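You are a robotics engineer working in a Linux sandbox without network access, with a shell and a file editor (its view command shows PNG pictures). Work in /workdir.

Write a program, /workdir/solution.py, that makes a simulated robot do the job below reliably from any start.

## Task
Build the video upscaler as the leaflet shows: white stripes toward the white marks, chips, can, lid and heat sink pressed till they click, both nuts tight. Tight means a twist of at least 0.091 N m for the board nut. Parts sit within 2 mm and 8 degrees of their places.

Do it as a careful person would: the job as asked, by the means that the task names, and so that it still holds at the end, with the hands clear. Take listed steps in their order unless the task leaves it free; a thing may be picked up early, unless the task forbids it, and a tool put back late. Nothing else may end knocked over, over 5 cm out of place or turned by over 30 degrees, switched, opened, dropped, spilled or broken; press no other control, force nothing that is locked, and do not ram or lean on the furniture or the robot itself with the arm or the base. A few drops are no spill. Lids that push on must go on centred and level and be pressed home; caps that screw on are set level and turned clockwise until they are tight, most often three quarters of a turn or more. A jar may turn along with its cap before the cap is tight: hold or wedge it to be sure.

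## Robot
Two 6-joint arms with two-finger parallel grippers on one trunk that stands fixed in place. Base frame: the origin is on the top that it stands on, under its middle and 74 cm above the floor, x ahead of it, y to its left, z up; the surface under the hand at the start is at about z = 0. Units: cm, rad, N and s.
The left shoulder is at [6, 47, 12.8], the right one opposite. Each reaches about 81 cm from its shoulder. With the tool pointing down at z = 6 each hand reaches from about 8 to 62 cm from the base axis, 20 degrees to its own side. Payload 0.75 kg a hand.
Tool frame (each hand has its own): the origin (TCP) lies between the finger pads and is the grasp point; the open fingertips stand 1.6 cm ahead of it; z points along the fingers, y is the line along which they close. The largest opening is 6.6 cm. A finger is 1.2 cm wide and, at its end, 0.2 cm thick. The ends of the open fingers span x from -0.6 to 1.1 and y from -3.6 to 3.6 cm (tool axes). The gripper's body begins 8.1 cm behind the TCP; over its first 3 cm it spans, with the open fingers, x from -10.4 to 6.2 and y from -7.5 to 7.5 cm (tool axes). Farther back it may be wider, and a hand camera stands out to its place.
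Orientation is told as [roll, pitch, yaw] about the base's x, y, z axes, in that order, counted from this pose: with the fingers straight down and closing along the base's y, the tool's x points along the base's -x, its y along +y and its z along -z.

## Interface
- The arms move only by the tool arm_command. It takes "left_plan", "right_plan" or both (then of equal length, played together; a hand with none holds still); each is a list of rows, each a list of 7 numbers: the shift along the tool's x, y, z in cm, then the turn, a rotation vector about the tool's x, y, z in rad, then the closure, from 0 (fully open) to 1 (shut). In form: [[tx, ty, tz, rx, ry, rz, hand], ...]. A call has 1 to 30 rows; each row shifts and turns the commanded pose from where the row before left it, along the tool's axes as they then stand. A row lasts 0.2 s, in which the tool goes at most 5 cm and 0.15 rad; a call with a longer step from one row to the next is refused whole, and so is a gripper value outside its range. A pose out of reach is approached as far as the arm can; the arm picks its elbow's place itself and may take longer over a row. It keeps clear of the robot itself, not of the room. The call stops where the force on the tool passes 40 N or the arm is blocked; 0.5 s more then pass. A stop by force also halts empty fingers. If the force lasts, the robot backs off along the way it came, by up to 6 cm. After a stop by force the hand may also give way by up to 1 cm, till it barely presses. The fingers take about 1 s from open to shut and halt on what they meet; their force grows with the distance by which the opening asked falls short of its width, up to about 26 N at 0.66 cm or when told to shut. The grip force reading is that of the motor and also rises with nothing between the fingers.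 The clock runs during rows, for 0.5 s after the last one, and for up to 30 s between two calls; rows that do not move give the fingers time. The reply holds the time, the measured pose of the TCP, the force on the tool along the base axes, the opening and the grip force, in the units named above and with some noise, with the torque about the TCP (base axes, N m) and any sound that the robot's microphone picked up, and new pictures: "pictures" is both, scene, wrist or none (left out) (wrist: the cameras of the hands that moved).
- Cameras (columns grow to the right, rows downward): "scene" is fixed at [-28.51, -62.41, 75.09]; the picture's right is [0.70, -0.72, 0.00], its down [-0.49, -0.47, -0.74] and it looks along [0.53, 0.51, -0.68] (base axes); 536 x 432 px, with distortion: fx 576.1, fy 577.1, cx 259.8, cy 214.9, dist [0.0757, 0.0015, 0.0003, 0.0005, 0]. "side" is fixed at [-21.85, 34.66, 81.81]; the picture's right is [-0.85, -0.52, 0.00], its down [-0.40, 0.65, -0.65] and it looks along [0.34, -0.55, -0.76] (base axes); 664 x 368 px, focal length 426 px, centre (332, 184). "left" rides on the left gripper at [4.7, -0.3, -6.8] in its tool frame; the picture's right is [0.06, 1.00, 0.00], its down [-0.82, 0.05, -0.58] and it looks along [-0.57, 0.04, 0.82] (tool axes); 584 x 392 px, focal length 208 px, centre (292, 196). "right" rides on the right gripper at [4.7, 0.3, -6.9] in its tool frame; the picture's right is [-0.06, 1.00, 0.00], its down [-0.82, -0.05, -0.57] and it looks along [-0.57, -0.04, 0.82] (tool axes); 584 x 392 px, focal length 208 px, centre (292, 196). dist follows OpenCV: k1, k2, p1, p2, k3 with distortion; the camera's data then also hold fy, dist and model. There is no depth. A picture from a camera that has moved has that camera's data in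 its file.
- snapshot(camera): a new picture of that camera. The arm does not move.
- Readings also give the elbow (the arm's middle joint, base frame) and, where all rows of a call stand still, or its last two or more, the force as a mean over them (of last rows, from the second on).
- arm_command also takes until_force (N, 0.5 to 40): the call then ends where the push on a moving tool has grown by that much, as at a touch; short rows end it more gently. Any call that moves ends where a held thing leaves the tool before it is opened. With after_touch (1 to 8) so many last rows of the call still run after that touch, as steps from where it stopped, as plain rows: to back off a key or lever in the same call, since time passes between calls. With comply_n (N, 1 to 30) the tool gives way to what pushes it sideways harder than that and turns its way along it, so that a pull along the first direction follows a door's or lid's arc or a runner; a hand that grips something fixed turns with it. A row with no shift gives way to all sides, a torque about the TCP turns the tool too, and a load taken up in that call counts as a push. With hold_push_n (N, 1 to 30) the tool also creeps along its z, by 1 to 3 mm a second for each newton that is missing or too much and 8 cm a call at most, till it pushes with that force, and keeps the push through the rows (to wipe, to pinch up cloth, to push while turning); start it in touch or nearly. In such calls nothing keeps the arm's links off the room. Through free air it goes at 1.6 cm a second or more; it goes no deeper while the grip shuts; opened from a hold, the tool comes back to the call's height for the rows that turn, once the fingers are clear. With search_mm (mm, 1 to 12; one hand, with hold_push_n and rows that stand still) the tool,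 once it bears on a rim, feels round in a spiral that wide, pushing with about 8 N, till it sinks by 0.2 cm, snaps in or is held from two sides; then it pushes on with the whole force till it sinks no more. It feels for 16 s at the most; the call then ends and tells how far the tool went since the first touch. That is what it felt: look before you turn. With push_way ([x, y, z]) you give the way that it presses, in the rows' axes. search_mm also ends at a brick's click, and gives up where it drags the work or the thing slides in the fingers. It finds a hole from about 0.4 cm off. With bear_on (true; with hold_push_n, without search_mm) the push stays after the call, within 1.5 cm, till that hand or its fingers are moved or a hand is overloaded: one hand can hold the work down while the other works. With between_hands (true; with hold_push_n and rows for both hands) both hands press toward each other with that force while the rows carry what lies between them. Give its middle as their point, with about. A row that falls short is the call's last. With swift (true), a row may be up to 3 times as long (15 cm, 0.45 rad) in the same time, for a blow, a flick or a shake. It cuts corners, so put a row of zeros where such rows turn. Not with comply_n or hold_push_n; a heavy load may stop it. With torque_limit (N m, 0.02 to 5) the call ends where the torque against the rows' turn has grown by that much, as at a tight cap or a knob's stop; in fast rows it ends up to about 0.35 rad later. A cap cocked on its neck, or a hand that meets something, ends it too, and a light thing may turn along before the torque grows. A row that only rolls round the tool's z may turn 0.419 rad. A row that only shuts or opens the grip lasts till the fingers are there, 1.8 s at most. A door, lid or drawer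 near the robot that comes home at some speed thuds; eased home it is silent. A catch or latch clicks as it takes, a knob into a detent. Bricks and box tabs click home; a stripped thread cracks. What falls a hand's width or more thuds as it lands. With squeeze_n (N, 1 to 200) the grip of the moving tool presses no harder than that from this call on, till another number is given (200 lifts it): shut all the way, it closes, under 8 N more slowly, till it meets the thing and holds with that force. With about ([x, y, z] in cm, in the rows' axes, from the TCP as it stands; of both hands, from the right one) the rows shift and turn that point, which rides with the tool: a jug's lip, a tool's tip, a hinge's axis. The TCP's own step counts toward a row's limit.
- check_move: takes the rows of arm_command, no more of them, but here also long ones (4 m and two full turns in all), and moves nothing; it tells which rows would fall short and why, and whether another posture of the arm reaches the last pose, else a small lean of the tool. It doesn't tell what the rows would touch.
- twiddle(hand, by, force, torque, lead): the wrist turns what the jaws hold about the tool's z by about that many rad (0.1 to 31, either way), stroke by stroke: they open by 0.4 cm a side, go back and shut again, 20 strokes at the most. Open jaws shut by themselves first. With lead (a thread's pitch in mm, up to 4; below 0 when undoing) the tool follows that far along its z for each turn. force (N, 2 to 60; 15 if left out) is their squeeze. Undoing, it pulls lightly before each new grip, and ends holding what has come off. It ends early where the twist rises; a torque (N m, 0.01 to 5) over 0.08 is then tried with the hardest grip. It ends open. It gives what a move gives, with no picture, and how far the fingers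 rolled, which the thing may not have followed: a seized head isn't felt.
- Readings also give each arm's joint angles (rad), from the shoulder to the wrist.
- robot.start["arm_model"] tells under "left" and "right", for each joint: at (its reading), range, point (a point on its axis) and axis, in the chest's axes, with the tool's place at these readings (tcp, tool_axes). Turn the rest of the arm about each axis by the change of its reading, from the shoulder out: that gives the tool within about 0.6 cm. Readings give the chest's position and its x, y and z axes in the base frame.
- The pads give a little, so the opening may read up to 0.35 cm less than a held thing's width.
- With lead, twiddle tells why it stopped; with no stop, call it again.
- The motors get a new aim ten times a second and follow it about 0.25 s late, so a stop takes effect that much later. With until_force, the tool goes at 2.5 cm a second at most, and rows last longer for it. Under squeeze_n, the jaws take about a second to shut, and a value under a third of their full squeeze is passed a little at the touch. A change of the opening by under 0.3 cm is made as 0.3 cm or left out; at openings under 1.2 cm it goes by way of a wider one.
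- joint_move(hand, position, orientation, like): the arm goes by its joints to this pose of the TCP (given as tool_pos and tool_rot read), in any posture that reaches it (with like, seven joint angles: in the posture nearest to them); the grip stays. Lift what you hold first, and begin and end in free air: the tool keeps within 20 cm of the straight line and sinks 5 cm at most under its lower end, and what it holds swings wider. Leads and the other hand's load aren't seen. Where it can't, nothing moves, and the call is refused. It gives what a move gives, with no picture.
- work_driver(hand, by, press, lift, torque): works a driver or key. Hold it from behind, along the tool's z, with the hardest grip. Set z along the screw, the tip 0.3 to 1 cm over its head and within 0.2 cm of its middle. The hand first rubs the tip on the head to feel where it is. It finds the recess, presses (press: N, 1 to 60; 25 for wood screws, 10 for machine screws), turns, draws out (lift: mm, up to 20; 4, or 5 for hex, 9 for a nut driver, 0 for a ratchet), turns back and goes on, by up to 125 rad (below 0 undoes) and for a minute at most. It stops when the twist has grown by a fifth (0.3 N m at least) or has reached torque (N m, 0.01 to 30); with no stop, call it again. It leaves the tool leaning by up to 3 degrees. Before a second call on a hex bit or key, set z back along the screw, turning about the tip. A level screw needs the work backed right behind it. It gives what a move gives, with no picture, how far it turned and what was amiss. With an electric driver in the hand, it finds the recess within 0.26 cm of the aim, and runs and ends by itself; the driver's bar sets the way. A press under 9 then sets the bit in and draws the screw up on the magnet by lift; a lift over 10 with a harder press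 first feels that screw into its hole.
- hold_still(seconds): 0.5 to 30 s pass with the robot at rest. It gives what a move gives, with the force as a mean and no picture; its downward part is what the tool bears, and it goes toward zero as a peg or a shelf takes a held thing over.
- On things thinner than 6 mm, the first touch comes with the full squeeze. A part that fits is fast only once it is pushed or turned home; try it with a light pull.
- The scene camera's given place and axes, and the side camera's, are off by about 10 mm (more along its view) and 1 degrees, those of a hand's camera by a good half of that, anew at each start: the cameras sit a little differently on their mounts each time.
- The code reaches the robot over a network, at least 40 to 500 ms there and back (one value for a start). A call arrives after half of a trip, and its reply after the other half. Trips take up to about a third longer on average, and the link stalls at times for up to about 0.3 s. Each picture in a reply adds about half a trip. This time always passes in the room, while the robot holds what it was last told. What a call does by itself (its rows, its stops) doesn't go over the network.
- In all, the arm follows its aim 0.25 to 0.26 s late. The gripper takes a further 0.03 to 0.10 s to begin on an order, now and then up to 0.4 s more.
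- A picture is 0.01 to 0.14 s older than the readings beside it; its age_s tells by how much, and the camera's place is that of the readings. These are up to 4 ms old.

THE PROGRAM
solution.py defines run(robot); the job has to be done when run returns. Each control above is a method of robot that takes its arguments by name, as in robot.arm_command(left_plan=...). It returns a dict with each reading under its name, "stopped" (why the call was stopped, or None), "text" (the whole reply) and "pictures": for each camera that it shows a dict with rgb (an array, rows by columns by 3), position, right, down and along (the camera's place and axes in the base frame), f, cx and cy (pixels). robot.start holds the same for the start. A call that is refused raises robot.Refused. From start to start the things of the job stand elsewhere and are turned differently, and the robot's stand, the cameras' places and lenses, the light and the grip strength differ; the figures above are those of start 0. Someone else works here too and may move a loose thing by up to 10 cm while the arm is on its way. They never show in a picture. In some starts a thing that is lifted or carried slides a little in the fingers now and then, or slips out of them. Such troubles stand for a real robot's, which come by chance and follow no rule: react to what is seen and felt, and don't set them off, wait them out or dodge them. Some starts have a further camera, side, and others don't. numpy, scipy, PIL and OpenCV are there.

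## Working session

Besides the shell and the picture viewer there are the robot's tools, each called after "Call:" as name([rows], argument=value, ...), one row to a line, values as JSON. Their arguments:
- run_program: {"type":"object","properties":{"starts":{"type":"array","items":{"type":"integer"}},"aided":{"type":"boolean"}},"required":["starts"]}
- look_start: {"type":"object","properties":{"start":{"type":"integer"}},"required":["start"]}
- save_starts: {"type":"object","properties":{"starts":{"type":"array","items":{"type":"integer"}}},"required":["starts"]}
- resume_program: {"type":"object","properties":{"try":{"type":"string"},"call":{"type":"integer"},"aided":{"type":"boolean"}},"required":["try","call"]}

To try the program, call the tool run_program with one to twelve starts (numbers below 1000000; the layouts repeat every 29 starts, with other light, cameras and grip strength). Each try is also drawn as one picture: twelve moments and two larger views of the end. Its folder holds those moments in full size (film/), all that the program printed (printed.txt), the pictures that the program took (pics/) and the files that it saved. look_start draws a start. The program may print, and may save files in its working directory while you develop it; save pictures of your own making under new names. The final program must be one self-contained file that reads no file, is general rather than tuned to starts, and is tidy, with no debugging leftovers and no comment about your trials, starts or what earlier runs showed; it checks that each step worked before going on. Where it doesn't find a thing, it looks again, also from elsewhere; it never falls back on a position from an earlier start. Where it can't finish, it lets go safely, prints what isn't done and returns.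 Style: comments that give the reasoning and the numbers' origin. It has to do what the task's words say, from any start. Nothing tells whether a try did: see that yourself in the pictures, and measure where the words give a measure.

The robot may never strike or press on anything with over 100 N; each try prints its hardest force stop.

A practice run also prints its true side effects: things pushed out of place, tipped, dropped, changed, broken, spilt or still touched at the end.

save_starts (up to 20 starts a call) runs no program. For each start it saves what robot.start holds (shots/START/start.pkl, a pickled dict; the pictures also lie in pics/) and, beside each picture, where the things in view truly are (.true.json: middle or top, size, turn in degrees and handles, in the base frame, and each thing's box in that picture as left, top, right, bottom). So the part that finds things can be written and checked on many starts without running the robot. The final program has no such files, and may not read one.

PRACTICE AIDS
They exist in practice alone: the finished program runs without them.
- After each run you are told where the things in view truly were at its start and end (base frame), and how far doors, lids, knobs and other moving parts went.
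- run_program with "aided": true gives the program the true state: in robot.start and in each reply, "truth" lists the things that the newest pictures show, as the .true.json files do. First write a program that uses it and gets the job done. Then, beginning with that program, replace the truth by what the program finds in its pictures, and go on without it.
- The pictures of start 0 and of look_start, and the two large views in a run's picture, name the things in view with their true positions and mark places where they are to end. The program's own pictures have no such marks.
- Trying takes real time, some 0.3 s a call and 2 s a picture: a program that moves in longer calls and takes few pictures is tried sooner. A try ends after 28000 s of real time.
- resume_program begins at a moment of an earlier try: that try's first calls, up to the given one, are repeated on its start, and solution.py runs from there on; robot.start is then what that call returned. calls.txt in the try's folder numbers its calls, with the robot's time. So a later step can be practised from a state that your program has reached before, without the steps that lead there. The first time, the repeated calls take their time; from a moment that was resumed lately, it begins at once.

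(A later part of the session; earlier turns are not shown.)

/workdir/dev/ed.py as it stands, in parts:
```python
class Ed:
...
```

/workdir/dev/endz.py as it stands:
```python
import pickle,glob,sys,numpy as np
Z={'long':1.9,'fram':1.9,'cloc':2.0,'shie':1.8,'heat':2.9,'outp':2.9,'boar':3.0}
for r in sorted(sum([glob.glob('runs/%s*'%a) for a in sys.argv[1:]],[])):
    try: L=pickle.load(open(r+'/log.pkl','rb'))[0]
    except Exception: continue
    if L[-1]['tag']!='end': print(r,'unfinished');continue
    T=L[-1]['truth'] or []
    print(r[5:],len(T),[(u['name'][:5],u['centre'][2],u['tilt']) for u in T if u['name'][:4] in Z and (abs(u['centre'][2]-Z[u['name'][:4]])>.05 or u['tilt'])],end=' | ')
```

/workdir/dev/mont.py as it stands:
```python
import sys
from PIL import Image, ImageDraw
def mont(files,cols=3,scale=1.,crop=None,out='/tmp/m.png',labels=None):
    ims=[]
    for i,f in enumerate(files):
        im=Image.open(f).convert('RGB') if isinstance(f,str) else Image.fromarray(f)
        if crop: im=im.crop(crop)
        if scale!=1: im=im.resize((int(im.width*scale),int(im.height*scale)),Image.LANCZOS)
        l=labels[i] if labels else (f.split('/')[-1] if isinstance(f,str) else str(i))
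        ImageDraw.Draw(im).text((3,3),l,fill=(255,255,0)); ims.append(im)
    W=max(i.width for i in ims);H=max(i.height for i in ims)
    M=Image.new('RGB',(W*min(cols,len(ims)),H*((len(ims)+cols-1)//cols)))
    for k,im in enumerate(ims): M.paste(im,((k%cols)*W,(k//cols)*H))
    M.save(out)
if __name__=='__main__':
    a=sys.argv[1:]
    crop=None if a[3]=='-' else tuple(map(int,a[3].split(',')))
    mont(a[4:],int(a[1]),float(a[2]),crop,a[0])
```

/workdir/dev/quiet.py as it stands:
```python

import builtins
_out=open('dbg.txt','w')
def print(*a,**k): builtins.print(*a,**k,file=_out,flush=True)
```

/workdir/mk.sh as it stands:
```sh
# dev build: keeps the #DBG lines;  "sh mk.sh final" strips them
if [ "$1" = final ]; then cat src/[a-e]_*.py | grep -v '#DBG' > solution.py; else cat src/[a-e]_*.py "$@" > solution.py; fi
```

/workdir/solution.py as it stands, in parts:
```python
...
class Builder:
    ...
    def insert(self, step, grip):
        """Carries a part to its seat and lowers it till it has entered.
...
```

```bash
cd /workdir && python3 - <<'E'
import sys;sys.path.insert(0,'dev')
from ed import Ed
r=Ed('src/d_parts.py')
r("least=0.6, mark=-15, channel=specks)","least=0.55, mark=-15, channel=specks)")
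E
sh mk.sh final && awk 'length>100' solution.py; python3 -c "import ast;ast.parse(open('solution.py').read())" && diff solution.py dev/final_040.py; cp solution.py dev/final_042.py
```

```text
652,659d651
< def specks(rgb):
<     """Keeps only dark spots under 9 px, on an even grey of 130; a sheen then does not count."""
<     shade = grey(rgb)
<     soft = cv2.GaussianBlur(shade, (0, 0), 0.7)
<     around = cv2.morphologyEx(soft, cv2.MORPH_CLOSE, np.ones((9, 9)))
<     return 130 * (shade + 20) / (around[..., None] + 20)
< 
< 
707c699
< # The lid is as grey as the tray, and shiny, so it is known by its six holes.
---
> # The lid is as grey as the tray, so it is known by its six holes.
711c703
<            least=0.55, mark=-15, channel=specks)
---
>            least=0.5, mark=-15)
963,968d954
< def field_end(mount, height):
<     """How far out on its own side the camera sees, with 15 px to spare, below the fingertips."""
<     ray = mount[:3, :3] @ (0, 15 - LENS[2], LENS[0])
<     return mount[0, 3] + ray[0] / ray[2] * (TIP + height - mount[2, 3])
< 
< 
1181,1182d1166
<         # The two lines of sight part by enough to tell the part's height, with all of it in view.
<         aside = min(3.2, field_end(self.arm.mount, 3.6) - kind.patch[:, 0].max())
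1185c1169,1170
<             for back, height, turn in ((aside, 3.6, 0.5), (0.0, 2.0, 2.0)):
---
>             # The two lines of sight part by enough to tell the part's height.
>             for back, height, turn in ((3.2, 3.6, 0.5), (0.0, 2.0, 2.0)):
```

Call:
run_program(starts=[225,226,227,228,229,230,231,247,248,249,250,251])

```text
start 225: the program ran to its end; ended at 1417 s after 999 calls; force stops 0; side effects: none; picture: runs/042_start225/film.png
truly, at the start (base frame, cm): upscaler board middle [15.4, 1.2, 1.7], turned -99.0 degrees; output board middle [10.3, -30.8, 1.1], turned -86.0 degrees; long scaler chip middle [18.5, -19.0, 1.2], turned -86.0 degrees; frame store chip middle [13.8, -18.3, 1.2], turned -86.0 degrees; frame store chip middle [9.2, -18.6, 1.2], turned -86.0 degrees; clock can middle [4.8, -18.7, 1.3], turned -86.0 degrees; shield lid middle [6.1, -24.7, 0.8], turned -86.0 degrees; heat sink middle [11.7, -24.3, 1.5], turned -86.0 degrees; board nut middle [19.2, -25.9, 1.0], turned -86.0 degrees; board nut middle [19.6, -31.1, 1.0], turned -86.0 degrees; chip tray middle [12.3, -24.4, 0.7], turned -86.0 degrees; leaflet middle [42.0, -1.9, 13.3], turned -88.0 degrees
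truly, at the end (base frame, cm): upscaler board middle [16.6, 0.5, 1.7], turned -96.0 degrees; output board middle [15.9, -6.1, 2.9], turned -96.0 degrees; long scaler chip middle [21.1, 5.1, 1.9], turned -96.0 degrees; frame store chip middle [17.2, 6.7, 1.9], turned -96.0 degrees; frame store chip middle [13.2, 7.1, 1.9], turned -95.0 degrees; clock can middle [12.4, 1.4, 2.0], turned -95.0 degrees; shield lid middle [16.4, 0.8, 1.8], turned -96.0 degrees; heat sink middle [20.6, -1.3, 2.9], turned -96.0 degrees; board nut middle [20.3, -6.7, 3.0], turned -101.0 degrees; board nut middle [11.5, -5.8, 3.0], turned -97.0 degrees; chip tray middle [12.2, -24.4, 0.7], turned -86.0 degrees; leaflet middle [42.0, -1.9, 13.3], turned -88.0 degrees
All parts are fitted.

start 226: the program ran to its end; ended at 1274 s after 963 calls; force stops 0; side effects: none; picture: runs/042_start226/film.png
truly, at the start (base frame, cm): upscaler board middle [18.9, 0.3, 1.7], turned -87.0 degrees; output board middle [10.3, -30.6, 1.1], turned -94.0 degrees; long scaler chip middle [20.1, -20.0, 1.2], turned -94.0 degrees; frame store chip middle [15.6, -18.7, 1.2], turned -94.0 degrees; frame store chip middle [11.0, -18.4, 1.2], turned -94.0 degrees; clock can middle [6.6, -17.9, 1.3], turned -94.0 degrees; shield lid middle [7.0, -23.9, 0.8], turned -94.0 degrees; heat sink middle [12.6, -24.3, 1.5], turned -94.0 degrees; board nut middle [19.8, -27.0, 1.0], turned -94.0 degrees; board nut middle [19.4, -32.2, 1.0], turned -94.0 degrees; chip tray middle [13.2, -24.6, 0.7], turned -94.0 degrees; leaflet middle [39.2, -1.7, 13.3], turned -95.0 degrees
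truly, at the end (base frame, cm): upscaler board middle [18.7, 0.3, 1.7], turned -87.0 degrees; output board middle [19.0, -6.4, 2.9], turned -88.0 degrees; long scaler chip middle [22.4, 5.5, 1.9], turned -87.0 degrees; frame store chip middle [18.4, 6.5, 1.9], turned -86.0 degrees; frame store chip middle [14.4, 6.3, 1.9], turned -87.0 degrees; clock can middle [14.5, 0.5, 2.0], turned -87.0 degrees; shield lid middle [18.5, 0.5, 1.8], turned -87.0 degrees; heat sink middle [23.0, -0.9, 2.9], turned -87.0 degrees; board nut middle [23.4, -6.2, 3.0], turned -91.0 degrees; board nut middle [14.6, -6.7, 3.0], turned -92.0 degrees; chip tray middle [13.2, -24.5, 0.7], turned -94.0 degrees; leaflet middle [39.2, -1.7, 13.3], turned -95.0 degrees
All parts are fitted.

start 227: the program ran to its end; ended at 1259 s after 996 calls; force stops 0; side effects: none; picture: runs/042_start227/film.png
truly, at the start (base frame, cm): upscaler board middle [18.5, 1.4, 1.7], turned -126.0 degrees; output board middle [9.0, -30.9, 1.1], turned -88.0 degrees; long scaler chip middle [17.6, -19.4, 1.2], turned -88.0 degrees; frame store chip middle [13.0, -18.6, 1.2], turned -88.0 degrees; frame store chip middle [8.4, -18.7, 1.2], turned -88.0 degrees; clock can middle [4.0, -18.6, 1.3], turned -88.0 degrees; shield lid middle [5.0, -24.6, 0.8], turned -88.0 degrees; heat sink middle [10.6, -24.4, 1.5], turned -88.0 degrees; board nut middle [18.0, -26.4, 1.0], turned -88.0 degrees; board nut middle [18.2, -31.6, 1.0], turned -88.0 degrees; leaflet middle [42.5, -5.5, 13.3], turned -93.0 degrees; chip tray middle [11.2, -24.6, 0.7], turned -88.0 degrees
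truly, at the end (base frame, cm): upscaler board middle [18.7, 1.2, 1.7], turned -125.0 degrees; output board middle [14.9, -4.3, 2.9], turned -125.0 degrees; long scaler chip middle [24.9, 3.1, 1.9], turned -125.0 degrees; frame store chip middle [22.3, 6.3, 1.9], turned -125.0 degrees; frame store chip middle [19.0, 8.6, 1.9], turned -125.0 degrees; clock can middle [15.5, 3.9, 2.0], turned -125.0 degrees; shield lid middle [18.7, 1.5, 1.8], turned -125.0 degrees; heat sink middle [21.4, -2.3, 2.9], turned -125.0 degrees; board nut middle [18.5, -6.9, 3.0], turned -143.0 degrees; board nut middle [11.3, -1.9, 3.0], turned -149.0 degrees; chip tray middle [11.3, -25.0, 0.7], turned -89.0 degrees; leaflet middle [42.5, -5.5, 13.3], turned -93.0 degrees
All parts are fitted.

start 228: the program ran to its end; ended at 1273 s after 1021 calls; force stops 0; side effects: none; picture: runs/042_start228/film.png
truly, at the start (base frame, cm): upscaler board middle [15.0, -0.2, 1.7], turned -97.0 degrees; output board middle [11.0, -31.5, 1.1], turned -98.0 degrees; long scaler chip middle [21.4, -21.7, 1.2], turned -98.0 degrees; frame store chip middle [17.0, -20.0, 1.2], turned -98.0 degrees; frame store chip middle [12.4, -19.4, 1.2], turned -98.0 degrees; clock can middle [8.1, -18.6, 1.3], turned -98.0 degrees; shield lid middle [8.1, -24.6, 0.8], turned -98.0 degrees; heat sink middle [13.6, -25.4, 1.5], turned -98.0 degrees; board nut middle [20.6, -28.6, 1.0], turned -98.0 degrees; board nut middle [19.9, -33.8, 1.0], turned -98.0 degrees; chip tray middle [14.2, -25.7, 0.7], turned -98.0 degrees
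truly, at the end (base frame, cm): upscaler board middle [16.9, -0.2, 1.7], turned -93.0 degrees; output board middle [3.3, -18.1, 1.9], turned -111.0 degrees; long scaler chip middle [21.1, 4.6, 1.9], turned -93.0 degrees; frame store chip middle [17.2, 6.0, 1.9], turned -93.0 degrees; frame store chip middle [13.2, 6.2, 1.9], turned -93.0 degrees; clock can middle [12.7, 0.4, 2.0], turned -92.0 degrees; shield lid middle [16.7, 0.0, 1.8], turned -93.0 degrees; heat sink middle [21.1, -1.8, 2.9], turned -93.0 degrees; board nut middle [13.7, -28.1, 1.0], turned -96.0 degrees; board nut middle [13.2, -33.2, 1.0], turned -96.0 degrees; chip tray middle [7.1, -25.2, 0.7], turned -97.0 degrees; leaflet middle [40.0, 0.2, 13.3], turned -89.0 degrees
Trouble: stopped in row 12 (right hand): the held thing left the tool; the commanded pose is now the measured one
Trouble: the fingers do not get hold of the stray output board
Trouble: the fingers do not get hold of the stray output board
Trouble: the fingers do not get hold of the stray output board
Trouble: the fingers do not get hold of the stray output board
Trouble: the fingers do not get hold of the stray output board
Trouble: the fingers do not get hold of the stray output board
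Trouble: the fingers do not get hold of the stray output board
Stopped: 8 tries have failed
Not done: output board, board nut, board nut

start 229: the program ran to its end; ended at 1183 s after 927 calls; force stops 0; side effects: none; picture: runs/042_start229/film.png
truly, at the start (base frame, cm): upscaler board middle [15.5, -0.9, 1.7], turned -83.0 degrees; output board middle [9.7, -31.2, 1.1], turned -86.0 degrees; long scaler chip middle [17.9, -19.4, 1.2], turned -86.0 degrees; frame store chip middle [13.3, -18.7, 1.2], turned -86.0 degrees; frame store chip middle [8.7, -19.0, 1.2], turned -86.0 degrees; clock can middle [4.3, -19.1, 1.3], turned -86.0 degrees; shield lid middle [5.5, -25.1, 0.8], turned -86.0 degrees; heat sink middle [11.1, -24.7, 1.5], turned -86.0 degrees; board nut middle [18.6, -26.3, 1.0], turned -86.0 degrees; board nut middle [19.0, -31.5, 1.0], turned -86.0 degrees; leaflet middle [41.0, -2.3, 13.3], turned -77.0 degrees; chip tray middle [11.7, -24.8, 0.7], turned -86.0 degrees
truly, at the end (base frame, cm): upscaler board middle [15.2, -0.8, 1.7], turned -85.0 degrees; output board middle [15.8, -7.5, 2.9], turned -85.0 degrees; long scaler chip middle [18.7, 4.6, 1.9], turned -85.0 degrees; frame store chip middle [10.7, 5.0, 1.9], turned -85.0 degrees; frame store chip middle [14.6, 5.4, 1.9], turned -85.0 degrees; clock can middle [11.0, -0.8, 2.0], turned -85.0 degrees; shield lid middle [15.0, -0.6, 1.8], turned -85.0 degrees; heat sink middle [19.5, -1.8, 2.9], turned -85.0 degrees; board nut middle [20.2, -7.2, 3.0], turned -87.0 degrees; board nut middle [11.4, -8.0, 3.0], turned -85.0 degrees; chip tray middle [11.8, -24.8, 0.7], turned -86.0 degrees; leaflet middle [41.0, -2.3, 13.3], turned -77.0 degrees
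All parts are fitted.

start 230: the program ran to its end; ended at 1239 s after 1011 calls; force stops 0; side effects: none; picture: runs/042_start230/film.png
truly, at the start (base frame, cm): upscaler board middle [13.7, 7.4, 1.7], turned -85.0 degrees; output board middle [6.1, -27.8, 1.1], turned -84.0 degrees; long scaler chip middle [13.9, -15.8, 1.2], turned -84.0 degrees; frame store chip middle [9.2, -15.2, 1.2], turned -84.0 degrees; frame store chip middle [4.7, -15.7, 1.2], turned -84.0 degrees; clock can middle [0.3, -16.0, 1.3], turned -84.0 degrees; shield lid middle [1.7, -21.8, 0.8], turned -84.0 degrees; heat sink middle [7.2, -21.3, 1.5], turned -84.0 degrees; board nut middle [14.8, -22.7, 1.0], turned -84.0 degrees; board nut middle [15.4, -27.9, 1.0], turned -84.0 degrees
truly, at the end (base frame, cm): upscaler board middle [13.8, 7.6, 1.7], turned -85.0 degrees; output board middle [14.5, 0.9, 2.9], turned -85.0 degrees; long scaler chip middle [17.3, 12.9, 1.9], turned -85.0 degrees; frame store chip middle [13.3, 13.8, 1.9], turned -85.0 degrees; frame store chip middle [9.3, 13.4, 1.9], turned -85.0 degrees; clock can middle [9.6, 7.6, 2.0], turned -84.0 degrees; shield lid middle [13.6, 7.8, 1.8], turned -85.0 degrees; heat sink middle [18.1, 6.6, 2.9], turned -85.0 degrees; board nut middle [18.8, 1.2, 3.0], turned -103.0 degrees; board nut middle [10.0, 0.4, 3.0], turned -105.0 degrees; chip tray middle [7.9, -21.4, 0.7], turned -84.0 degrees; leaflet middle [36.5, 4.4, 13.3], turned -96.0 degrees
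All parts are fitted.

start 231: the program ran to its end; ended at 1392 s after 1027 calls; force stops 0; side effects: none; picture: runs/042_start231/film.png
truly, at the start (base frame, cm): upscaler board middle [18.3, 5.1, 1.7], turned -110.0 degrees; output board middle [8.5, -30.4, 1.1], turned -107.0 degrees; long scaler chip middle [20.3, -22.3, 1.2], turned -107.0 degrees; frame store chip middle [16.2, -20.0, 1.2], turned -107.0 degrees; frame store chip middle [11.8, -18.7, 1.2], turned -107.0 degrees; clock can middle [7.6, -17.2, 1.3], turned -107.0 degrees; shield lid middle [6.7, -23.2, 0.8], turned -107.0 degrees; heat sink middle [12.0, -24.8, 1.5], turned -107.0 degrees; board nut middle [18.5, -29.1, 1.0], turned -107.0 degrees; board nut middle [17.0, -34.0, 1.0], turned -107.0 degrees; chip tray middle [12.6, -25.2, 0.7], turned -107.0 degrees
truly, at the end (base frame, cm): upscaler board middle [18.4, 5.6, 1.7], turned -108.0 degrees; output board middle [16.3, -0.7, 2.9], turned -108.0 degrees; long scaler chip middle [23.8, 9.1, 1.9], turned -108.0 degrees; frame store chip middle [20.4, 11.5, 1.9], turned -108.0 degrees; frame store chip middle [16.6, 12.8, 1.9], turned -108.0 degrees; clock can middle [14.6, 7.3, 2.0], turned -108.0 degrees; shield lid middle [18.3, 5.9, 1.8], turned -108.0 degrees; heat sink middle [22.0, 3.0, 2.9], turned -108.0 degrees; board nut middle [12.1, 0.6, 3.0], turned -108.0 degrees; board nut middle [20.5, -2.2, 3.0], turned -110.0 degrees; chip tray middle [12.6, -25.2, 0.7], turned -107.0 degrees; leaflet middle [42.2, -2.7, 13.3], turned -97.0 degrees
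All parts are fitted.

start 247: the program ran to its end; ended at 1382 s after 1007 calls; force stops 0; side effects: none; picture: runs/042_start247/film.png
truly, at the start (base frame, cm): upscaler board middle [13.9, 4.3, 1.7], turned -94.0 degrees; output board middle [7.2, -27.6, 1.1], turned -94.0 degrees; long scaler chip middle [17.0, -17.1, 1.2], turned -94.0 degrees; frame store chip middle [12.5, -15.7, 1.2], turned -94.0 degrees; frame store chip middle [7.9, -15.4, 1.2], turned -94.0 degrees; clock can middle [3.5, -14.9, 1.3], turned -94.0 degrees; shield lid middle [3.9, -20.9, 0.8], turned -94.0 degrees; heat sink middle [9.5, -21.3, 1.5], turned -94.0 degrees; board nut middle [16.7, -24.1, 1.0], turned -94.0 degrees; board nut middle [16.3, -29.2, 1.0], turned -94.0 degrees; chip tray middle [10.0, -21.6, 0.7], turned -94.0 degrees; leaflet middle [35.8, 4.5, 13.3], turned -93.0 degrees
truly, at the end (base frame, cm): upscaler board middle [14.1, 4.2, 1.7], turned -94.0 degrees; output board middle [13.6, -2.5, 2.9], turned -94.0 degrees; long scaler chip middle [18.4, 8.9, 1.9], turned -94.0 degrees; frame store chip middle [14.5, 10.4, 1.9], turned -94.0 degrees; frame store chip middle [10.5, 10.6, 1.9], turned -94.0 degrees; clock can middle [9.9, 4.9, 2.0], turned -94.0 degrees; shield lid middle [13.9, 4.4, 1.8], turned -93.0 degrees; heat sink middle [18.2, 2.5, 2.9], turned -93.0 degrees; board nut middle [18.0, -2.9, 3.0], turned -98.0 degrees; board nut middle [9.2, -2.3, 3.0], turned -92.0 degrees; chip tray middle [10.0, -21.6, 0.7], turned -94.0 degrees; leaflet middle [35.8, 4.5, 13.3], turned -93.0 degrees
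All parts are fitted.

start 248: the program ran to its end; ended at 1165 s after 959 calls; force stops 0; side effects: none; picture: runs/042_start248/film.png
truly, at the start (base frame, cm): upscaler board middle [16.3, 0.2, 1.7], turned -79.0 degrees; output board middle [8.5, -31.8, 1.1], turned -89.0 degrees; long scaler chip middle [17.4, -20.5, 1.2], turned -89.0 degrees; frame store chip middle [12.8, -19.5, 1.2], turned -89.0 degrees; frame store chip middle [8.2, -19.6, 1.2], turned -89.0 degrees; clock can middle [3.8, -19.4, 1.3], turned -89.0 degrees; shield lid middle [4.6, -25.4, 0.8], turned -89.0 degrees; heat sink middle [10.2, -25.3, 1.5], turned -89.0 degrees; board nut middle [17.7, -27.5, 1.0], turned -89.0 degrees; board nut middle [17.7, -32.7, 1.0], turned -89.0 degrees; chip tray middle [10.8, -25.5, 0.7], turned -89.0 degrees; leaflet middle [41.4, -1.2, 13.3], turned -95.0 degrees
truly, at the end (base frame, cm): upscaler board middle [16.1, 0.3, 1.7], turned -79.0 degrees; output board middle [17.3, -6.3, 2.9], turned -80.0 degrees; long scaler chip middle [19.1, 6.0, 1.9], turned -79.0 degrees; frame store chip middle [11.0, 5.7, 1.9], turned -79.0 degrees; frame store chip middle [15.0, 6.4, 1.9], turned -79.0 degrees; clock can middle [11.9, -0.1, 2.0], turned -79.0 degrees; shield lid middle [15.9, 0.5, 1.8], turned -79.0 degrees; heat sink middle [20.5, -0.3, 2.9], turned -79.0 degrees; board nut middle [21.7, -5.5, 3.0], turned -83.0 degrees; board nut middle [13.1, -7.2, 3.0], turned -82.0 degrees; chip tray middle [10.8, -25.5, 0.7], turned -89.0 degrees; leaflet middle [41.4, -1.2, 13.3], turned -95.0 degrees
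All parts are fitted.

start 249: the program ran to its end; ended at 1408 s after 984 calls; force stops 1, the hardest at 40 N; side effects: none; picture: runs/042_start249/film.png
truly, at the start (base frame, cm): upscaler board middle [18.1, 4.2, 1.7], turned -83.0 degrees; output board middle [11.1, -31.1, 1.1], turned -103.0 degrees; long scaler chip middle [22.4, -22.2, 1.2], turned -103.0 degrees; frame store chip middle [18.1, -20.2, 1.2], turned -103.0 degrees; frame store chip middle [13.6, -19.2, 1.2], turned -103.0 degrees; clock can middle [9.4, -18.0, 1.3], turned -103.0 degrees; shield lid middle [8.8, -24.0, 0.8], turned -103.0 degrees; heat sink middle [14.3, -25.3, 1.5], turned -103.0 degrees; board nut middle [21.0, -29.1, 1.0], turned -103.0 degrees; board nut middle [19.9, -34.2, 1.0], turned -103.0 degrees; chip tray middle [14.8, -25.6, 0.7], turned -103.0 degrees
truly, at the end (base frame, cm): upscaler board middle [18.5, 4.2, 1.7], turned -83.0 degrees; output board middle [19.4, -2.6, 2.9], turned -82.0 degrees; long scaler chip middle [21.8, 9.6, 1.9], turned -82.0 degrees; frame store chip middle [17.7, 10.3, 1.9], turned -83.0 degrees; frame store chip middle [13.7, 9.8, 1.9], turned -83.0 degrees; clock can middle [14.2, 4.0, 2.0], turned -82.0 degrees; shield lid middle [18.2, 4.3, 1.8], turned -83.0 degrees; heat sink middle [22.8, 3.3, 2.9], turned -83.0 degrees; board nut middle [15.0, -3.2, 3.0], turned -86.0 degrees; board nut middle [23.7, -2.0, 3.0], turned -167.0 degrees; chip tray middle [14.9, -25.6, 0.7], turned -103.0 degrees; leaflet middle [40.8, -2.6, 13.3], turned -93.0 degrees
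All parts are fitted.

start 250: the program ran to its end; ended at 1361 s after 1009 calls; force stops 0; side effects: none; picture: runs/042_start250/film.png
truly, at the start (base frame, cm): upscaler board middle [16.1, 4.7, 1.7], turned -102.0 degrees; output board middle [11.0, -30.3, 1.1], turned -89.0 degrees; long scaler chip middle [19.7, -18.9, 1.2], turned -89.0 degrees; frame store chip middle [15.1, -18.0, 1.2], turned -89.0 degrees; frame store chip middle [10.5, -18.1, 1.2], turned -89.0 degrees; clock can middle [6.1, -18.0, 1.3], turned -89.0 degrees; shield lid middle [7.1, -24.0, 0.8], turned -89.0 degrees; heat sink middle [12.7, -23.9, 1.5], turned -89.0 degrees; board nut middle [20.1, -25.9, 1.0], turned -89.0 degrees; board nut middle [20.2, -31.1, 1.0], turned -89.0 degrees; chip tray middle [13.3, -24.0, 0.7], turned -89.0 degrees; leaflet middle [42.6, -4.0, 13.3], turned -90.0 degrees
truly, at the end (base frame, cm): upscaler board middle [16.3, 4.6, 1.7], turned -100.0 degrees; output board middle [15.1, -2.0, 2.9], turned -100.0 degrees; long scaler chip middle [21.2, 8.8, 1.9], turned -101.0 degrees; frame store chip middle [17.5, 10.7, 1.9], turned -100.0 degrees; frame store chip middle [13.5, 11.4, 1.9], turned -100.0 degrees; clock can middle [12.3, 5.8, 2.0], turned -100.0 degrees; shield lid middle [16.2, 4.9, 1.8], turned -100.0 degrees; heat sink middle [20.2, 2.5, 2.9], turned -100.0 degrees; board nut middle [19.5, -2.9, 3.0], turned -105.0 degrees; board nut middle [10.8, -1.3, 3.0], turned -103.0 degrees; chip tray middle [13.3, -24.0, 0.7], turned -89.0 degrees; leaflet middle [42.6, -4.0, 13.3], turned -90.0 degrees
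All parts are fitted.

start 251: the program ran to its end; ended at 1406 s after 1010 calls; force stops 0; side effects: none; picture: runs/042_start251/film.png
truly, at the start (base frame, cm): upscaler board middle [18.9, 4.7, 1.7], turned -99.0 degrees; output board middle [11.5, -31.5, 1.1], turned -94.0 degrees; long scaler chip middle [21.3, -20.9, 1.2], turned -94.0 degrees; frame store chip middle [16.8, -19.6, 1.2], turned -94.0 degrees; frame store chip middle [12.2, -19.3, 1.2], turned -94.0 degrees; clock can middle [7.8, -18.8, 1.3], turned -94.0 degrees; shield lid middle [8.2, -24.8, 0.8], turned -94.0 degrees; heat sink middle [13.8, -25.2, 1.5], turned -94.0 degrees; board nut middle [21.0, -27.9, 1.0], turned -94.0 degrees; board nut middle [20.6, -33.1, 1.0], turned -94.0 degrees; chip tray middle [14.4, -25.4, 0.7], turned -94.0 degrees; leaflet middle [40.2, -4.2, 13.3], turned -85.0 degrees
truly, at the end (base frame, cm): upscaler board middle [19.3, 5.0, 1.7], turned -98.0 degrees; output board middle [18.4, -1.7, 2.9], turned -98.0 degrees; long scaler chip middle [24.0, 9.3, 1.9], turned -98.0 degrees; frame store chip middle [20.2, 11.1, 1.9], turned -99.0 degrees; frame store chip middle [16.2, 11.7, 1.9], turned -98.0 degrees; clock can middle [15.2, 6.0, 2.0], turned -98.0 degrees; shield lid middle [19.1, 5.2, 1.8], turned -98.0 degrees; heat sink middle [23.3, 3.0, 2.9], turned -98.0 degrees; board nut middle [14.0, -1.1, 3.0], turned -119.0 degrees; board nut middle [22.7, -2.4, 3.0], turned -114.0 degrees; chip tray middle [14.4, -25.4, 0.7], turned -94.0 degrees; leaflet middle [40.2, -4.2, 13.3], turned -85.0 degrees
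All parts are fitted.
```

```bash
cd /workdir && python3 dev/endz.py 042; grep -n -i -E 'stop|left the' runs/042_start228/calls.txt | head -20 | cut -c1-260; echo; grep -n -i -B6 -A4 -E 'stop' runs/042_start249/calls.txt | head -40 | cut -c1-220; head -3 runs/042_start228/calls.txt | cut -c1-200; cat dev/seq.py; ls runs/042_start228/pics | tail -3
```

```text
1 6.0 s arm_command
2 6.8 s joint_move
3 10.3 s arm_command
import sys,glob,json,re,cv2,numpy as np
r=sys.argv[1]
fs=sorted(glob.glob('runs/%s/pics/*_right.png'%r),key=lambda f:int(f.split('/')[-1].split('_')[0]))
N=[int(f.split('/')[-1].split('_')[0]) for f in fs]
if len(sys.argv)==2:
    print(' '.join('%d(%d,%d,%d)'%(n,*json.load(open(f[:-3]+'json'))['position']) for n,f in zip(N,fs)))
else:
    ims=[cv2.imread(fs[N.index(int(a))])[60:300,132:452] for a in sys.argv[2:]]
    ims=[cv2.resize(i,None,fx=1.3,fy=1.3,interpolation=cv2.INTER_CUBIC) for i in ims]
    while len(ims)%3: ims.append(ims[0]*0)
    cv2.imwrite('m.png',np.vstack([np.hstack(ims[i:i+3]) for i in range(0,len(ims),3)]))
968_right.png
970_right.json
970_right.png
```

View /workdir/runs/042_start228/film.png

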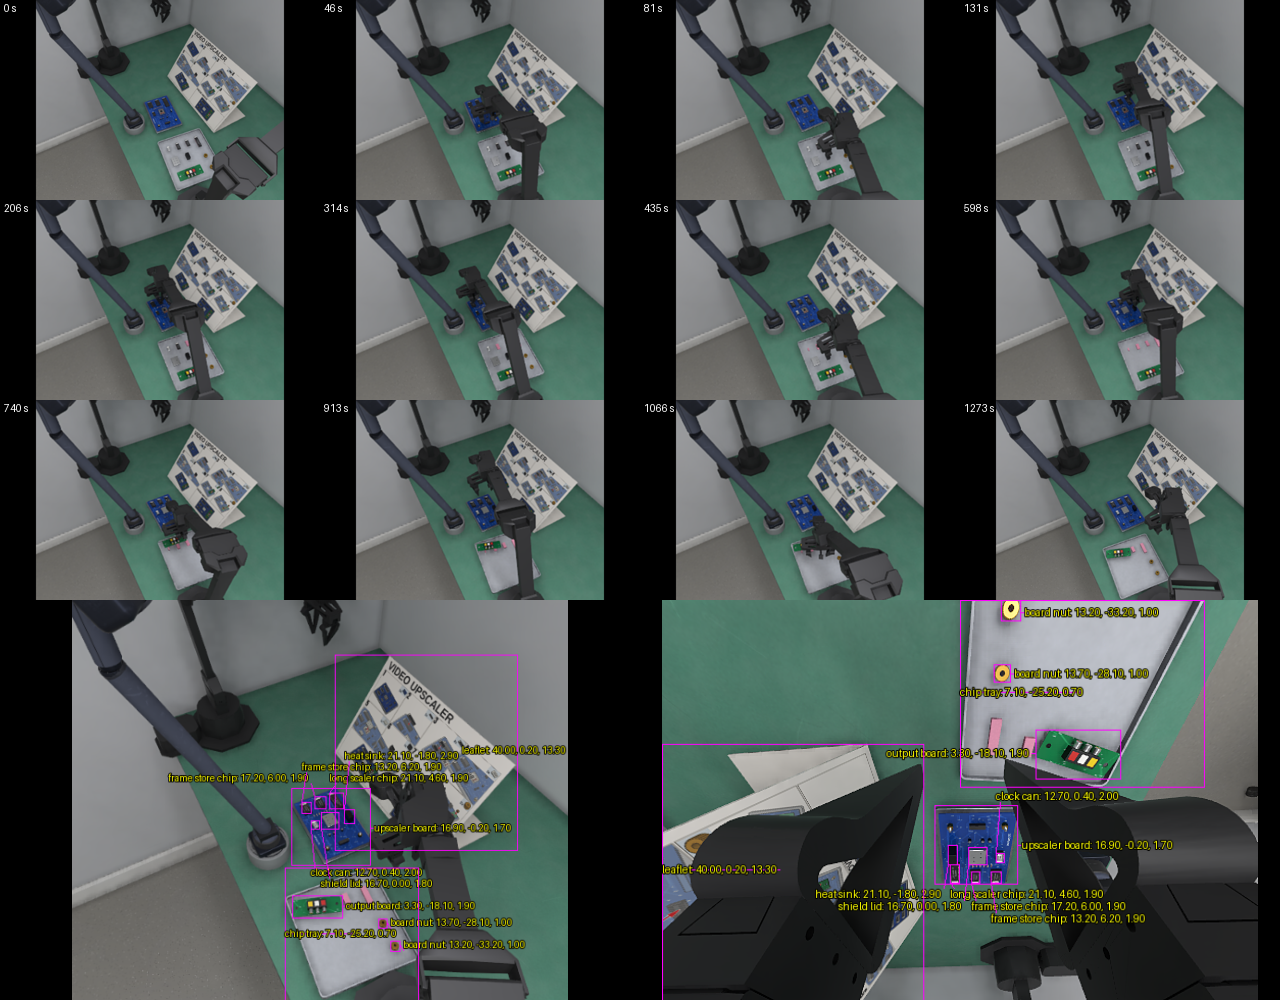

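```bash
cd /workdir && python3 dev/seq.py 042_start228 | tr ' ' '\n' | awk -F'(' '$1>480 && $1<720' | tr '\n' ' '; echo; awk '$2>560 && $2<760' runs/042_start228/calls.txt | awk '{printf "%s:%s%s ",$1,$2,($4=="arm_command"?"":"J")}' | cut -c1-1800
```

```text
481(12,-19,21) 483(12,-26,21) 485(12,-33,21) 487(23,-39,21) 489(12,-26,14) 491(12,-29,12) 512(12,-29,9) 515(20,-6,14) 553(20,-6,14) 580(16,-2,21) 582(13,-11,21) 584(12,-19,21) 587(12,-26,21) 589(12,-33,21) 591(23,-39,21) 593(10,-32,14) 595(9,-35,12) 614(9,-36,9) 625(16,-2,21) 627(13,-11,21) 629(12,-19,21) 631(12,-26,21) 633(12,-33,21) 635(23,-39,21) 637(13,-17,13) 639(12,-20,12) 642(13,-17,13) 644(12,-20,12) 646(13,-17,13) 648(12,-20,12) 685(16,-2,21) 687(13,-11,21) 689(12,-19,21) 691(12,-26,21) 693(12,-33,21) 695(23,-39,21) 697(11,-17,13) 699(11,-20,12) 701(11,-17,13) 704(11,-20,12) 706(11,-17,13) 708(11,-20,12) 
469:560.2 470:561.0 471:561.9 472:562.7 473:563.5 474:564.3 475:565.1 476:565.9 477:566.7 478:567.5 479:568.3 480:569.1 481:569.9 482:570.7 483:571.6 484:572.4 485:573.2 486:574.0 487:574.8 488:575.6 489:576.4 490:577.2 491:578.0 492:578.8 493:579.6 494:580.4 495:581.3 496:582.1 497:582.9 498:583.7 499:584.9 500:586.5 501:588.8 502:590.8 503:592.2 504:593.0 505:594.3 506:595.5 507:596.4 508:597.3 509:598.1 510:598.9 511:599.7 512:600.5 513:601.3 514:602.1 515:603.1 516:603.9 517:604.7 518:605.5 519:606.9 520:608.3 521:609.7 522:611.1 523:612.5 524:614.0 525:615.1 526:617.8 527:618.6 528:620.6 529:622.4 530:623.2 531:625.3 532:626.1 533:628.1 534:628.9 535:630.8 536:631.6 537:633.5 538:634.3 539:636.8 540:637.6 541:641.4 542:642.2 543:644.1 544:645.0 545:646.7 546:647.5 547:648.3 548:649.1 549:649.9 550:650.7 551:651.5 552:652.4 553:653.2 554:654.0 555:654.8 556:655.6 557:656.4 558:657.2 559:658.0 560:658.8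 561:659.6 562:661.1 563:661.9 564:663.4 565:666.9 566:667.7 567:669.0 568:669.8 569:672.0 570:672.8J 571:674.9 572:677.0 573:677.8 574:679.8 575:680.6 576:682.7 577:683.5 578:685.3 579:686.1 580:688.0 581:688.8 582:691.3 583:692.1 584:697.1 585:698.0 586:699.9 587:700.7 588:702.7 589:703.5 590:705.4 591:706.2 592:708.2 593:709.0 594:711.1 595:711.9 596:713.6 597:714.4 598:715.2 599:716.0 600:716.9 601:717.7 602:718.5 603:719.3 604:720.1 605:721.0 606:721.8 607:722.6 608:723.4 609:724.2 610:725.0 611:726.4 612:728.0 613:728.8 614:730.4 615:732.0 616:733.7 617:735.3 618:736.1 619:736.9 620:737.7 621:738.5 622:740.1 623:740.9 624:742.1 625:743.5 626:744.3 627:746.5 628:747.3J 629:749.4 630:751.4 631:752.2 632:754.3 633:755.1 634:757.1 635:757.9 636:759.8 
```

```bash
cd /workdir && python3 - <<'E'
import sys;sys.path.insert(0,'dev')
from mont import mont
mont(['runs/042_start228/pics/%03d_right.png'%n for n in (587,595,614,629,637,639,648,689,699)],3,0.85,None,'m.png')
E
```

```text
(no output)
```

View /workdir/m.png

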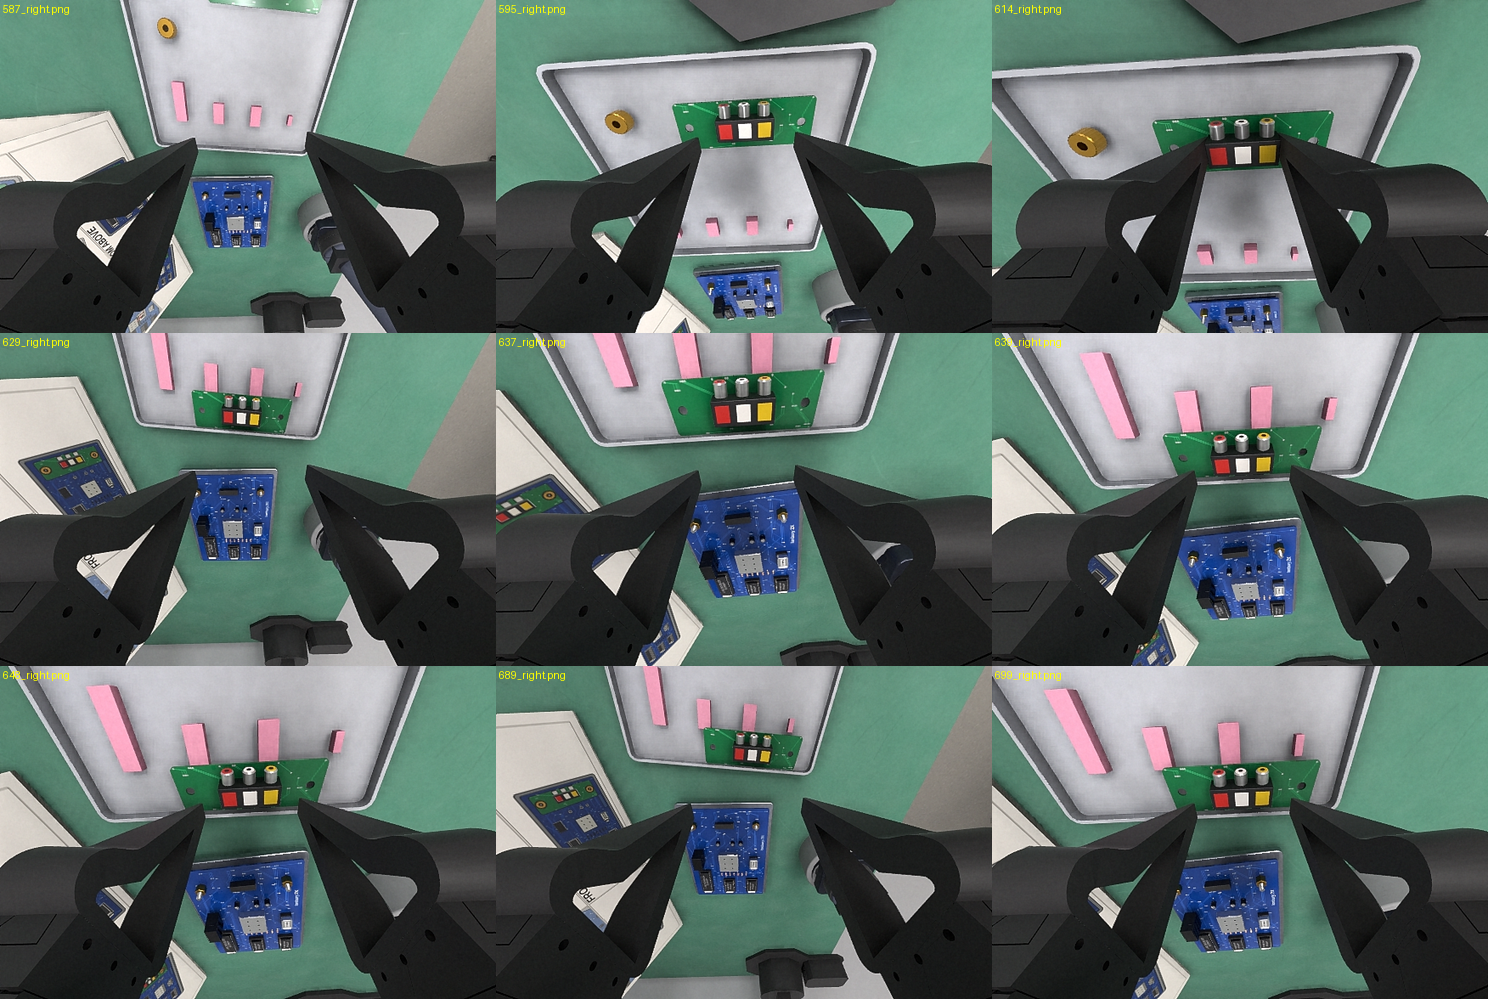

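```bash
cd /workdir && sh mk.sh dev/quiet.py && cp -r src dev/src_042
```

```text
(no output)
```

Call:
run_program(starts=[228,249], aided=true)

```text
start 228: the program ran to its end; ended at 1249 s after 998 calls; force stops 0; side effects: none; picture: runs/043_start228/film.png
truly, at the start (base frame, cm): upscaler board middle [15.0, -0.2, 1.7], turned -97.0 degrees; output board middle [11.0, -31.5, 1.1], turned -98.0 degrees; long scaler chip middle [21.4, -21.7, 1.2], turned -98.0 degrees; frame store chip middle [17.0, -20.0, 1.2], turned -98.0 degrees; frame store chip middle [12.4, -19.4, 1.2], turned -98.0 degrees; clock can middle [8.1, -18.6, 1.3], turned -98.0 degrees; shield lid middle [8.1, -24.6, 0.8], turned -98.0 degrees; heat sink middle [13.6, -25.4, 1.5], turned -98.0 degrees; board nut middle [20.6, -28.6, 1.0], turned -98.0 degrees; board nut middle [19.9, -33.8, 1.0], turned -98.0 degrees; chip tray middle [14.2, -25.7, 0.7], turned -98.0 degrees
truly, at the end (base frame, cm): upscaler board middle [16.8, 0.0, 1.7], turned -93.0 degrees; output board middle [16.4, -6.7, 2.9], turned -94.0 degrees; long scaler chip middle [21.1, 4.7, 1.9], turned -93.0 degrees; frame store chip middle [17.2, 6.2, 1.9], turned -94.0 degrees; frame store chip middle [13.2, 6.4, 1.9], turned -93.0 degrees; clock can middle [12.6, 0.7, 2.0], turned -93.0 degrees; shield lid middle [16.6, 0.2, 1.8], turned -93.0 degrees; heat sink middle [20.9, -1.7, 2.9], turned -93.0 degrees; board nut middle [20.8, -7.1, 3.0], turned -103.0 degrees; board nut middle [12.0, -6.5, 3.0], turned -103.0 degrees; chip tray middle [14.2, -25.7, 0.7], turned -98.0 degrees; leaflet middle [40.0, 0.2, 13.3], turned -89.0 degrees

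start 249: the program ran to its end; ended at 1415 s after 995 calls; force stops 0; side effects: none; picture: runs/043_start249/film.png
truly, at the start (base frame, cm): upscaler board middle [18.1, 4.2, 1.7], turned -83.0 degrees; output board middle [11.1, -31.1, 1.1], turned -103.0 degrees; long scaler chip middle [22.4, -22.2, 1.2], turned -103.0 degrees; frame store chip middle [18.1, -20.2, 1.2], turned -103.0 degrees; frame store chip middle [13.6, -19.2, 1.2], turned -103.0 degrees; clock can middle [9.4, -18.0, 1.3], turned -103.0 degrees; shield lid middle [8.8, -24.0, 0.8], turned -103.0 degrees; heat sink middle [14.3, -25.3, 1.5], turned -103.0 degrees; board nut middle [21.0, -29.1, 1.0], turned -103.0 degrees; board nut middle [19.9, -34.2, 1.0], turned -103.0 degrees; chip tray middle [14.8, -25.6, 0.7], turned -103.0 degrees
truly, at the end (base frame, cm): upscaler board middle [18.5, 4.4, 1.7], turned -82.0 degrees; output board middle [19.4, -2.3, 2.9], turned -82.0 degrees; long scaler chip middle [21.8, 9.9, 1.9], turned -82.0 degrees; frame store chip middle [13.7, 10.0, 1.9], turned -82.0 degrees; frame store chip middle [17.7, 10.5, 1.9], turned -82.0 degrees; clock can middle [14.3, 4.2, 2.0], turned -82.0 degrees; shield lid middle [18.3, 4.5, 1.8], turned -82.0 degrees; heat sink middle [22.9, 3.6, 2.9], turned -82.0 degrees; board nut middle [15.1, -3.0, 3.0], turned -98.0 degrees; board nut middle [23.8, -1.7, 3.0], turned -101.0 degrees; chip tray middle [14.9, -25.6, 0.7], turned -103.0 degrees; leaflet middle [40.8, -2.6, 13.3], turned -93.0 degrees
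```

```bash
cd /workdir && grep -E '^==|press|strokes|creep|nut h|slide' runs/043_start249/dbg.txt | cut -c1-210; python3 dev/seq.py 042_start249 | tr ' ' '\n' | awk -F'(' '$1>560' | tr '\n' ' '; echo; grep -n J <(awk '{printf "%s:%s%s\n",$1,$2,($4=="arm_command"?"":"J")}' runs/042_start249/calls.txt) | tr '\n' ' '; cat dev/res_nut.py | head -40; cat runs/042_start228/pics/587_right.json
```

```text
== long scaler chip 32.5
slide gap 2.57
  slide lag [ 0.192 -0.131  0.059] [ 1.5  7.7 -3.7]
  slide lag [ 0.144 -0.05   0.04 ] [ 1.2  7.6 -4.2]
  press  (0 13 16|11) (0 14 15|11) (1 14 14|13) (-2 10 4|17) 0.04 [-1.86 -1.44 17.02] 1
== frame store chip 165.6
  press  (6 -1 14|10) (6 -1 13|13) (6 -3 13|15) (6 -3 12|14) (6 -1 11|19) (2 -4 3|21) 0.03 [ 0.76  3.68 20.57] 1
== frame store chip 261.6
  press  (-6 2 10|11) (-5 1 12|15) (-5 1 11|18) (-5 1 10|17) (-5 -1 1|21) 0.01 [-1.14 -0.56 21.18] 1
== clock can 363.6
  press  (0 6 10|15) (0 5 10|15) (-1 6 9|17) (-2 5 9|18) (-3 3 3|24) 0.03 [ 0.06 -0.65 24.32] 1
== shield lid 467.1
  press  (-1 5 16|11) (-6 2 7|13) 0.07 [-1.55 -4.13 12.63] 1
== heat sink 565.1
  press  (-5 1 12|15) (-5 0 11|14) (-6 -3 2|16) 0.02 [-3.26 -7.59 16.5 ] 1
== output board 687.8
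== board nut 766.7
  creep 19 1.16 0.039 0.029 1.38
  creep 19 1.04 0.083 0.029 1.38
  creep 19 0.93 0.136 0.029 1.39
  creep 19 0.8 0.132 0.029 1.39
  strokes  4|8 4|7 1|6 1|8 0|7 3|5 -1|15 -0|16 0|11 1|17 2|5 1|5 0|0 0|0 0|-15 0|-12
  nut height -0.0 0.134
== board nut 1061.7
  creep 35 1.32 0.088 0.023 1.38
  creep 35 1.2 0.057 0.023 1.38
  creep 35 1.07 0.076 0.023 1.38
  creep 35 0.96 0.153 0.023 1.39
  creep 35 0.84 0.156 0.023 1.39
  strokes  6|-6 2|-14 2|-10 1|-11 -0|-12 -0|-7 -0|-8 -0|-6 -0|-6 1|-7 -0|-10 1|-9 -0|-7 -1|-7 2|-9 1|-4
  nut height -0.02 0.155
slide gap 4.08
  slide lag [-0.374  0.444  0.269] [-1.5 -9.5  0.5]
  slide lag [-0.319 -0.028  0.221] [ -0.5 -10.3  -0.6]
573(16,-2,21) 576(13,-11,21) 578(12,-18,21) 580(12,-26,21) 582(12,-32,21) 584(23,-39,21) 586(9,-32,14) 588(8,-35,12) 608(8,-35,9) 611(18,-10,13) 635(16,-2,21) 638(13,-11,21) 640(12,-18,21) 642(12,-25,21) 644(12,-33,21) 646(23,-39,21) 648(19,-35,13) 650(18,-38,12) 669(19,-38,9) 673(19,-3,14) 675(23,-10,12) 811(19,-3,14) 813(22,-10,13) 834(16,-2,21) 836(13,-11,21) 838(12,-18,21) 840(12,-25,21) 842(12,-33,21) 844(24,-39,21) 846(20,-30,13) 848(20,-33,11) 866(20,-33,9) 869(15,-4,14) 872(13,-11,12) 998(15,-4,14) 1000(14,-11,13) 1025(17,-4,14) 1027(18,-10,13) 1048(16,-3,21) 
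2:2:5.8J 750:750:1051.6J 932:932:1341.6J 
def run(robot):
    import pickle
    np.set_printoptions(precision=3,suppress=True,linewidth=200)
    b=Builder(robot);arm=b.arm
    _,b.board,_,arm.offsets,arm.mount=(0,np.eye(4),0,np.array(OFF),MOUNT)
    arm.closure=1.0
    p0=arm.tool[:3,3].copy()
    take=arm.take
    def logged(reply):
        take(reply)
        z=arm.chain.forward(arm.q)[:3,2];M=np.array(reply['right_moment'])
        print('%.1f q6 %5.2f gap %.2f'%(reply['time_s'],arm.q[5],arm.gap),np.round((arm.tool[:3,3]-p0)*100).astype(int),arm.force.round(0),M,'%.3f'%(-M@z),arm.tool[:2,2])
        return reply
    arm.take=logged
    grip=arm.grip
    def g(gap):
        grip(gap)
        if gap>2 and arm.reply['time_s']>1030:
            arm.look();print('TRUTH',[(u['name'][:6],u['centre'],u['yaw'],u['tilt']) for u in arm.reply.get('truth',[]) if u['name'][:5] in ('board','upsca')])
    arm.grip=g
    try: print(b.turn_nut())
    except Trouble as e: print(e)
    arm.grip(2.5)
    pickle.dump((LOG,None,None,arm.offsets,arm.mount),open('log.pkl','wb'))
OFF= [8.25989579733213e-10, 0.004954477049989666, -0.0024966265291132728, -0.017748548716185353, -0.04781312664361326, -0.019661668229558987]
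{"position": [12.42, -26.2, 21.45], "right": [-0.998, 0.0633, 0.0011], "down": [0.0517, 0.8075, 0.5876], "along": [0.0363, 0.5864, -0.8092], "f": 207.8, "cx": 292.0, "cy": 196.0, "age_s": 0.087}
```

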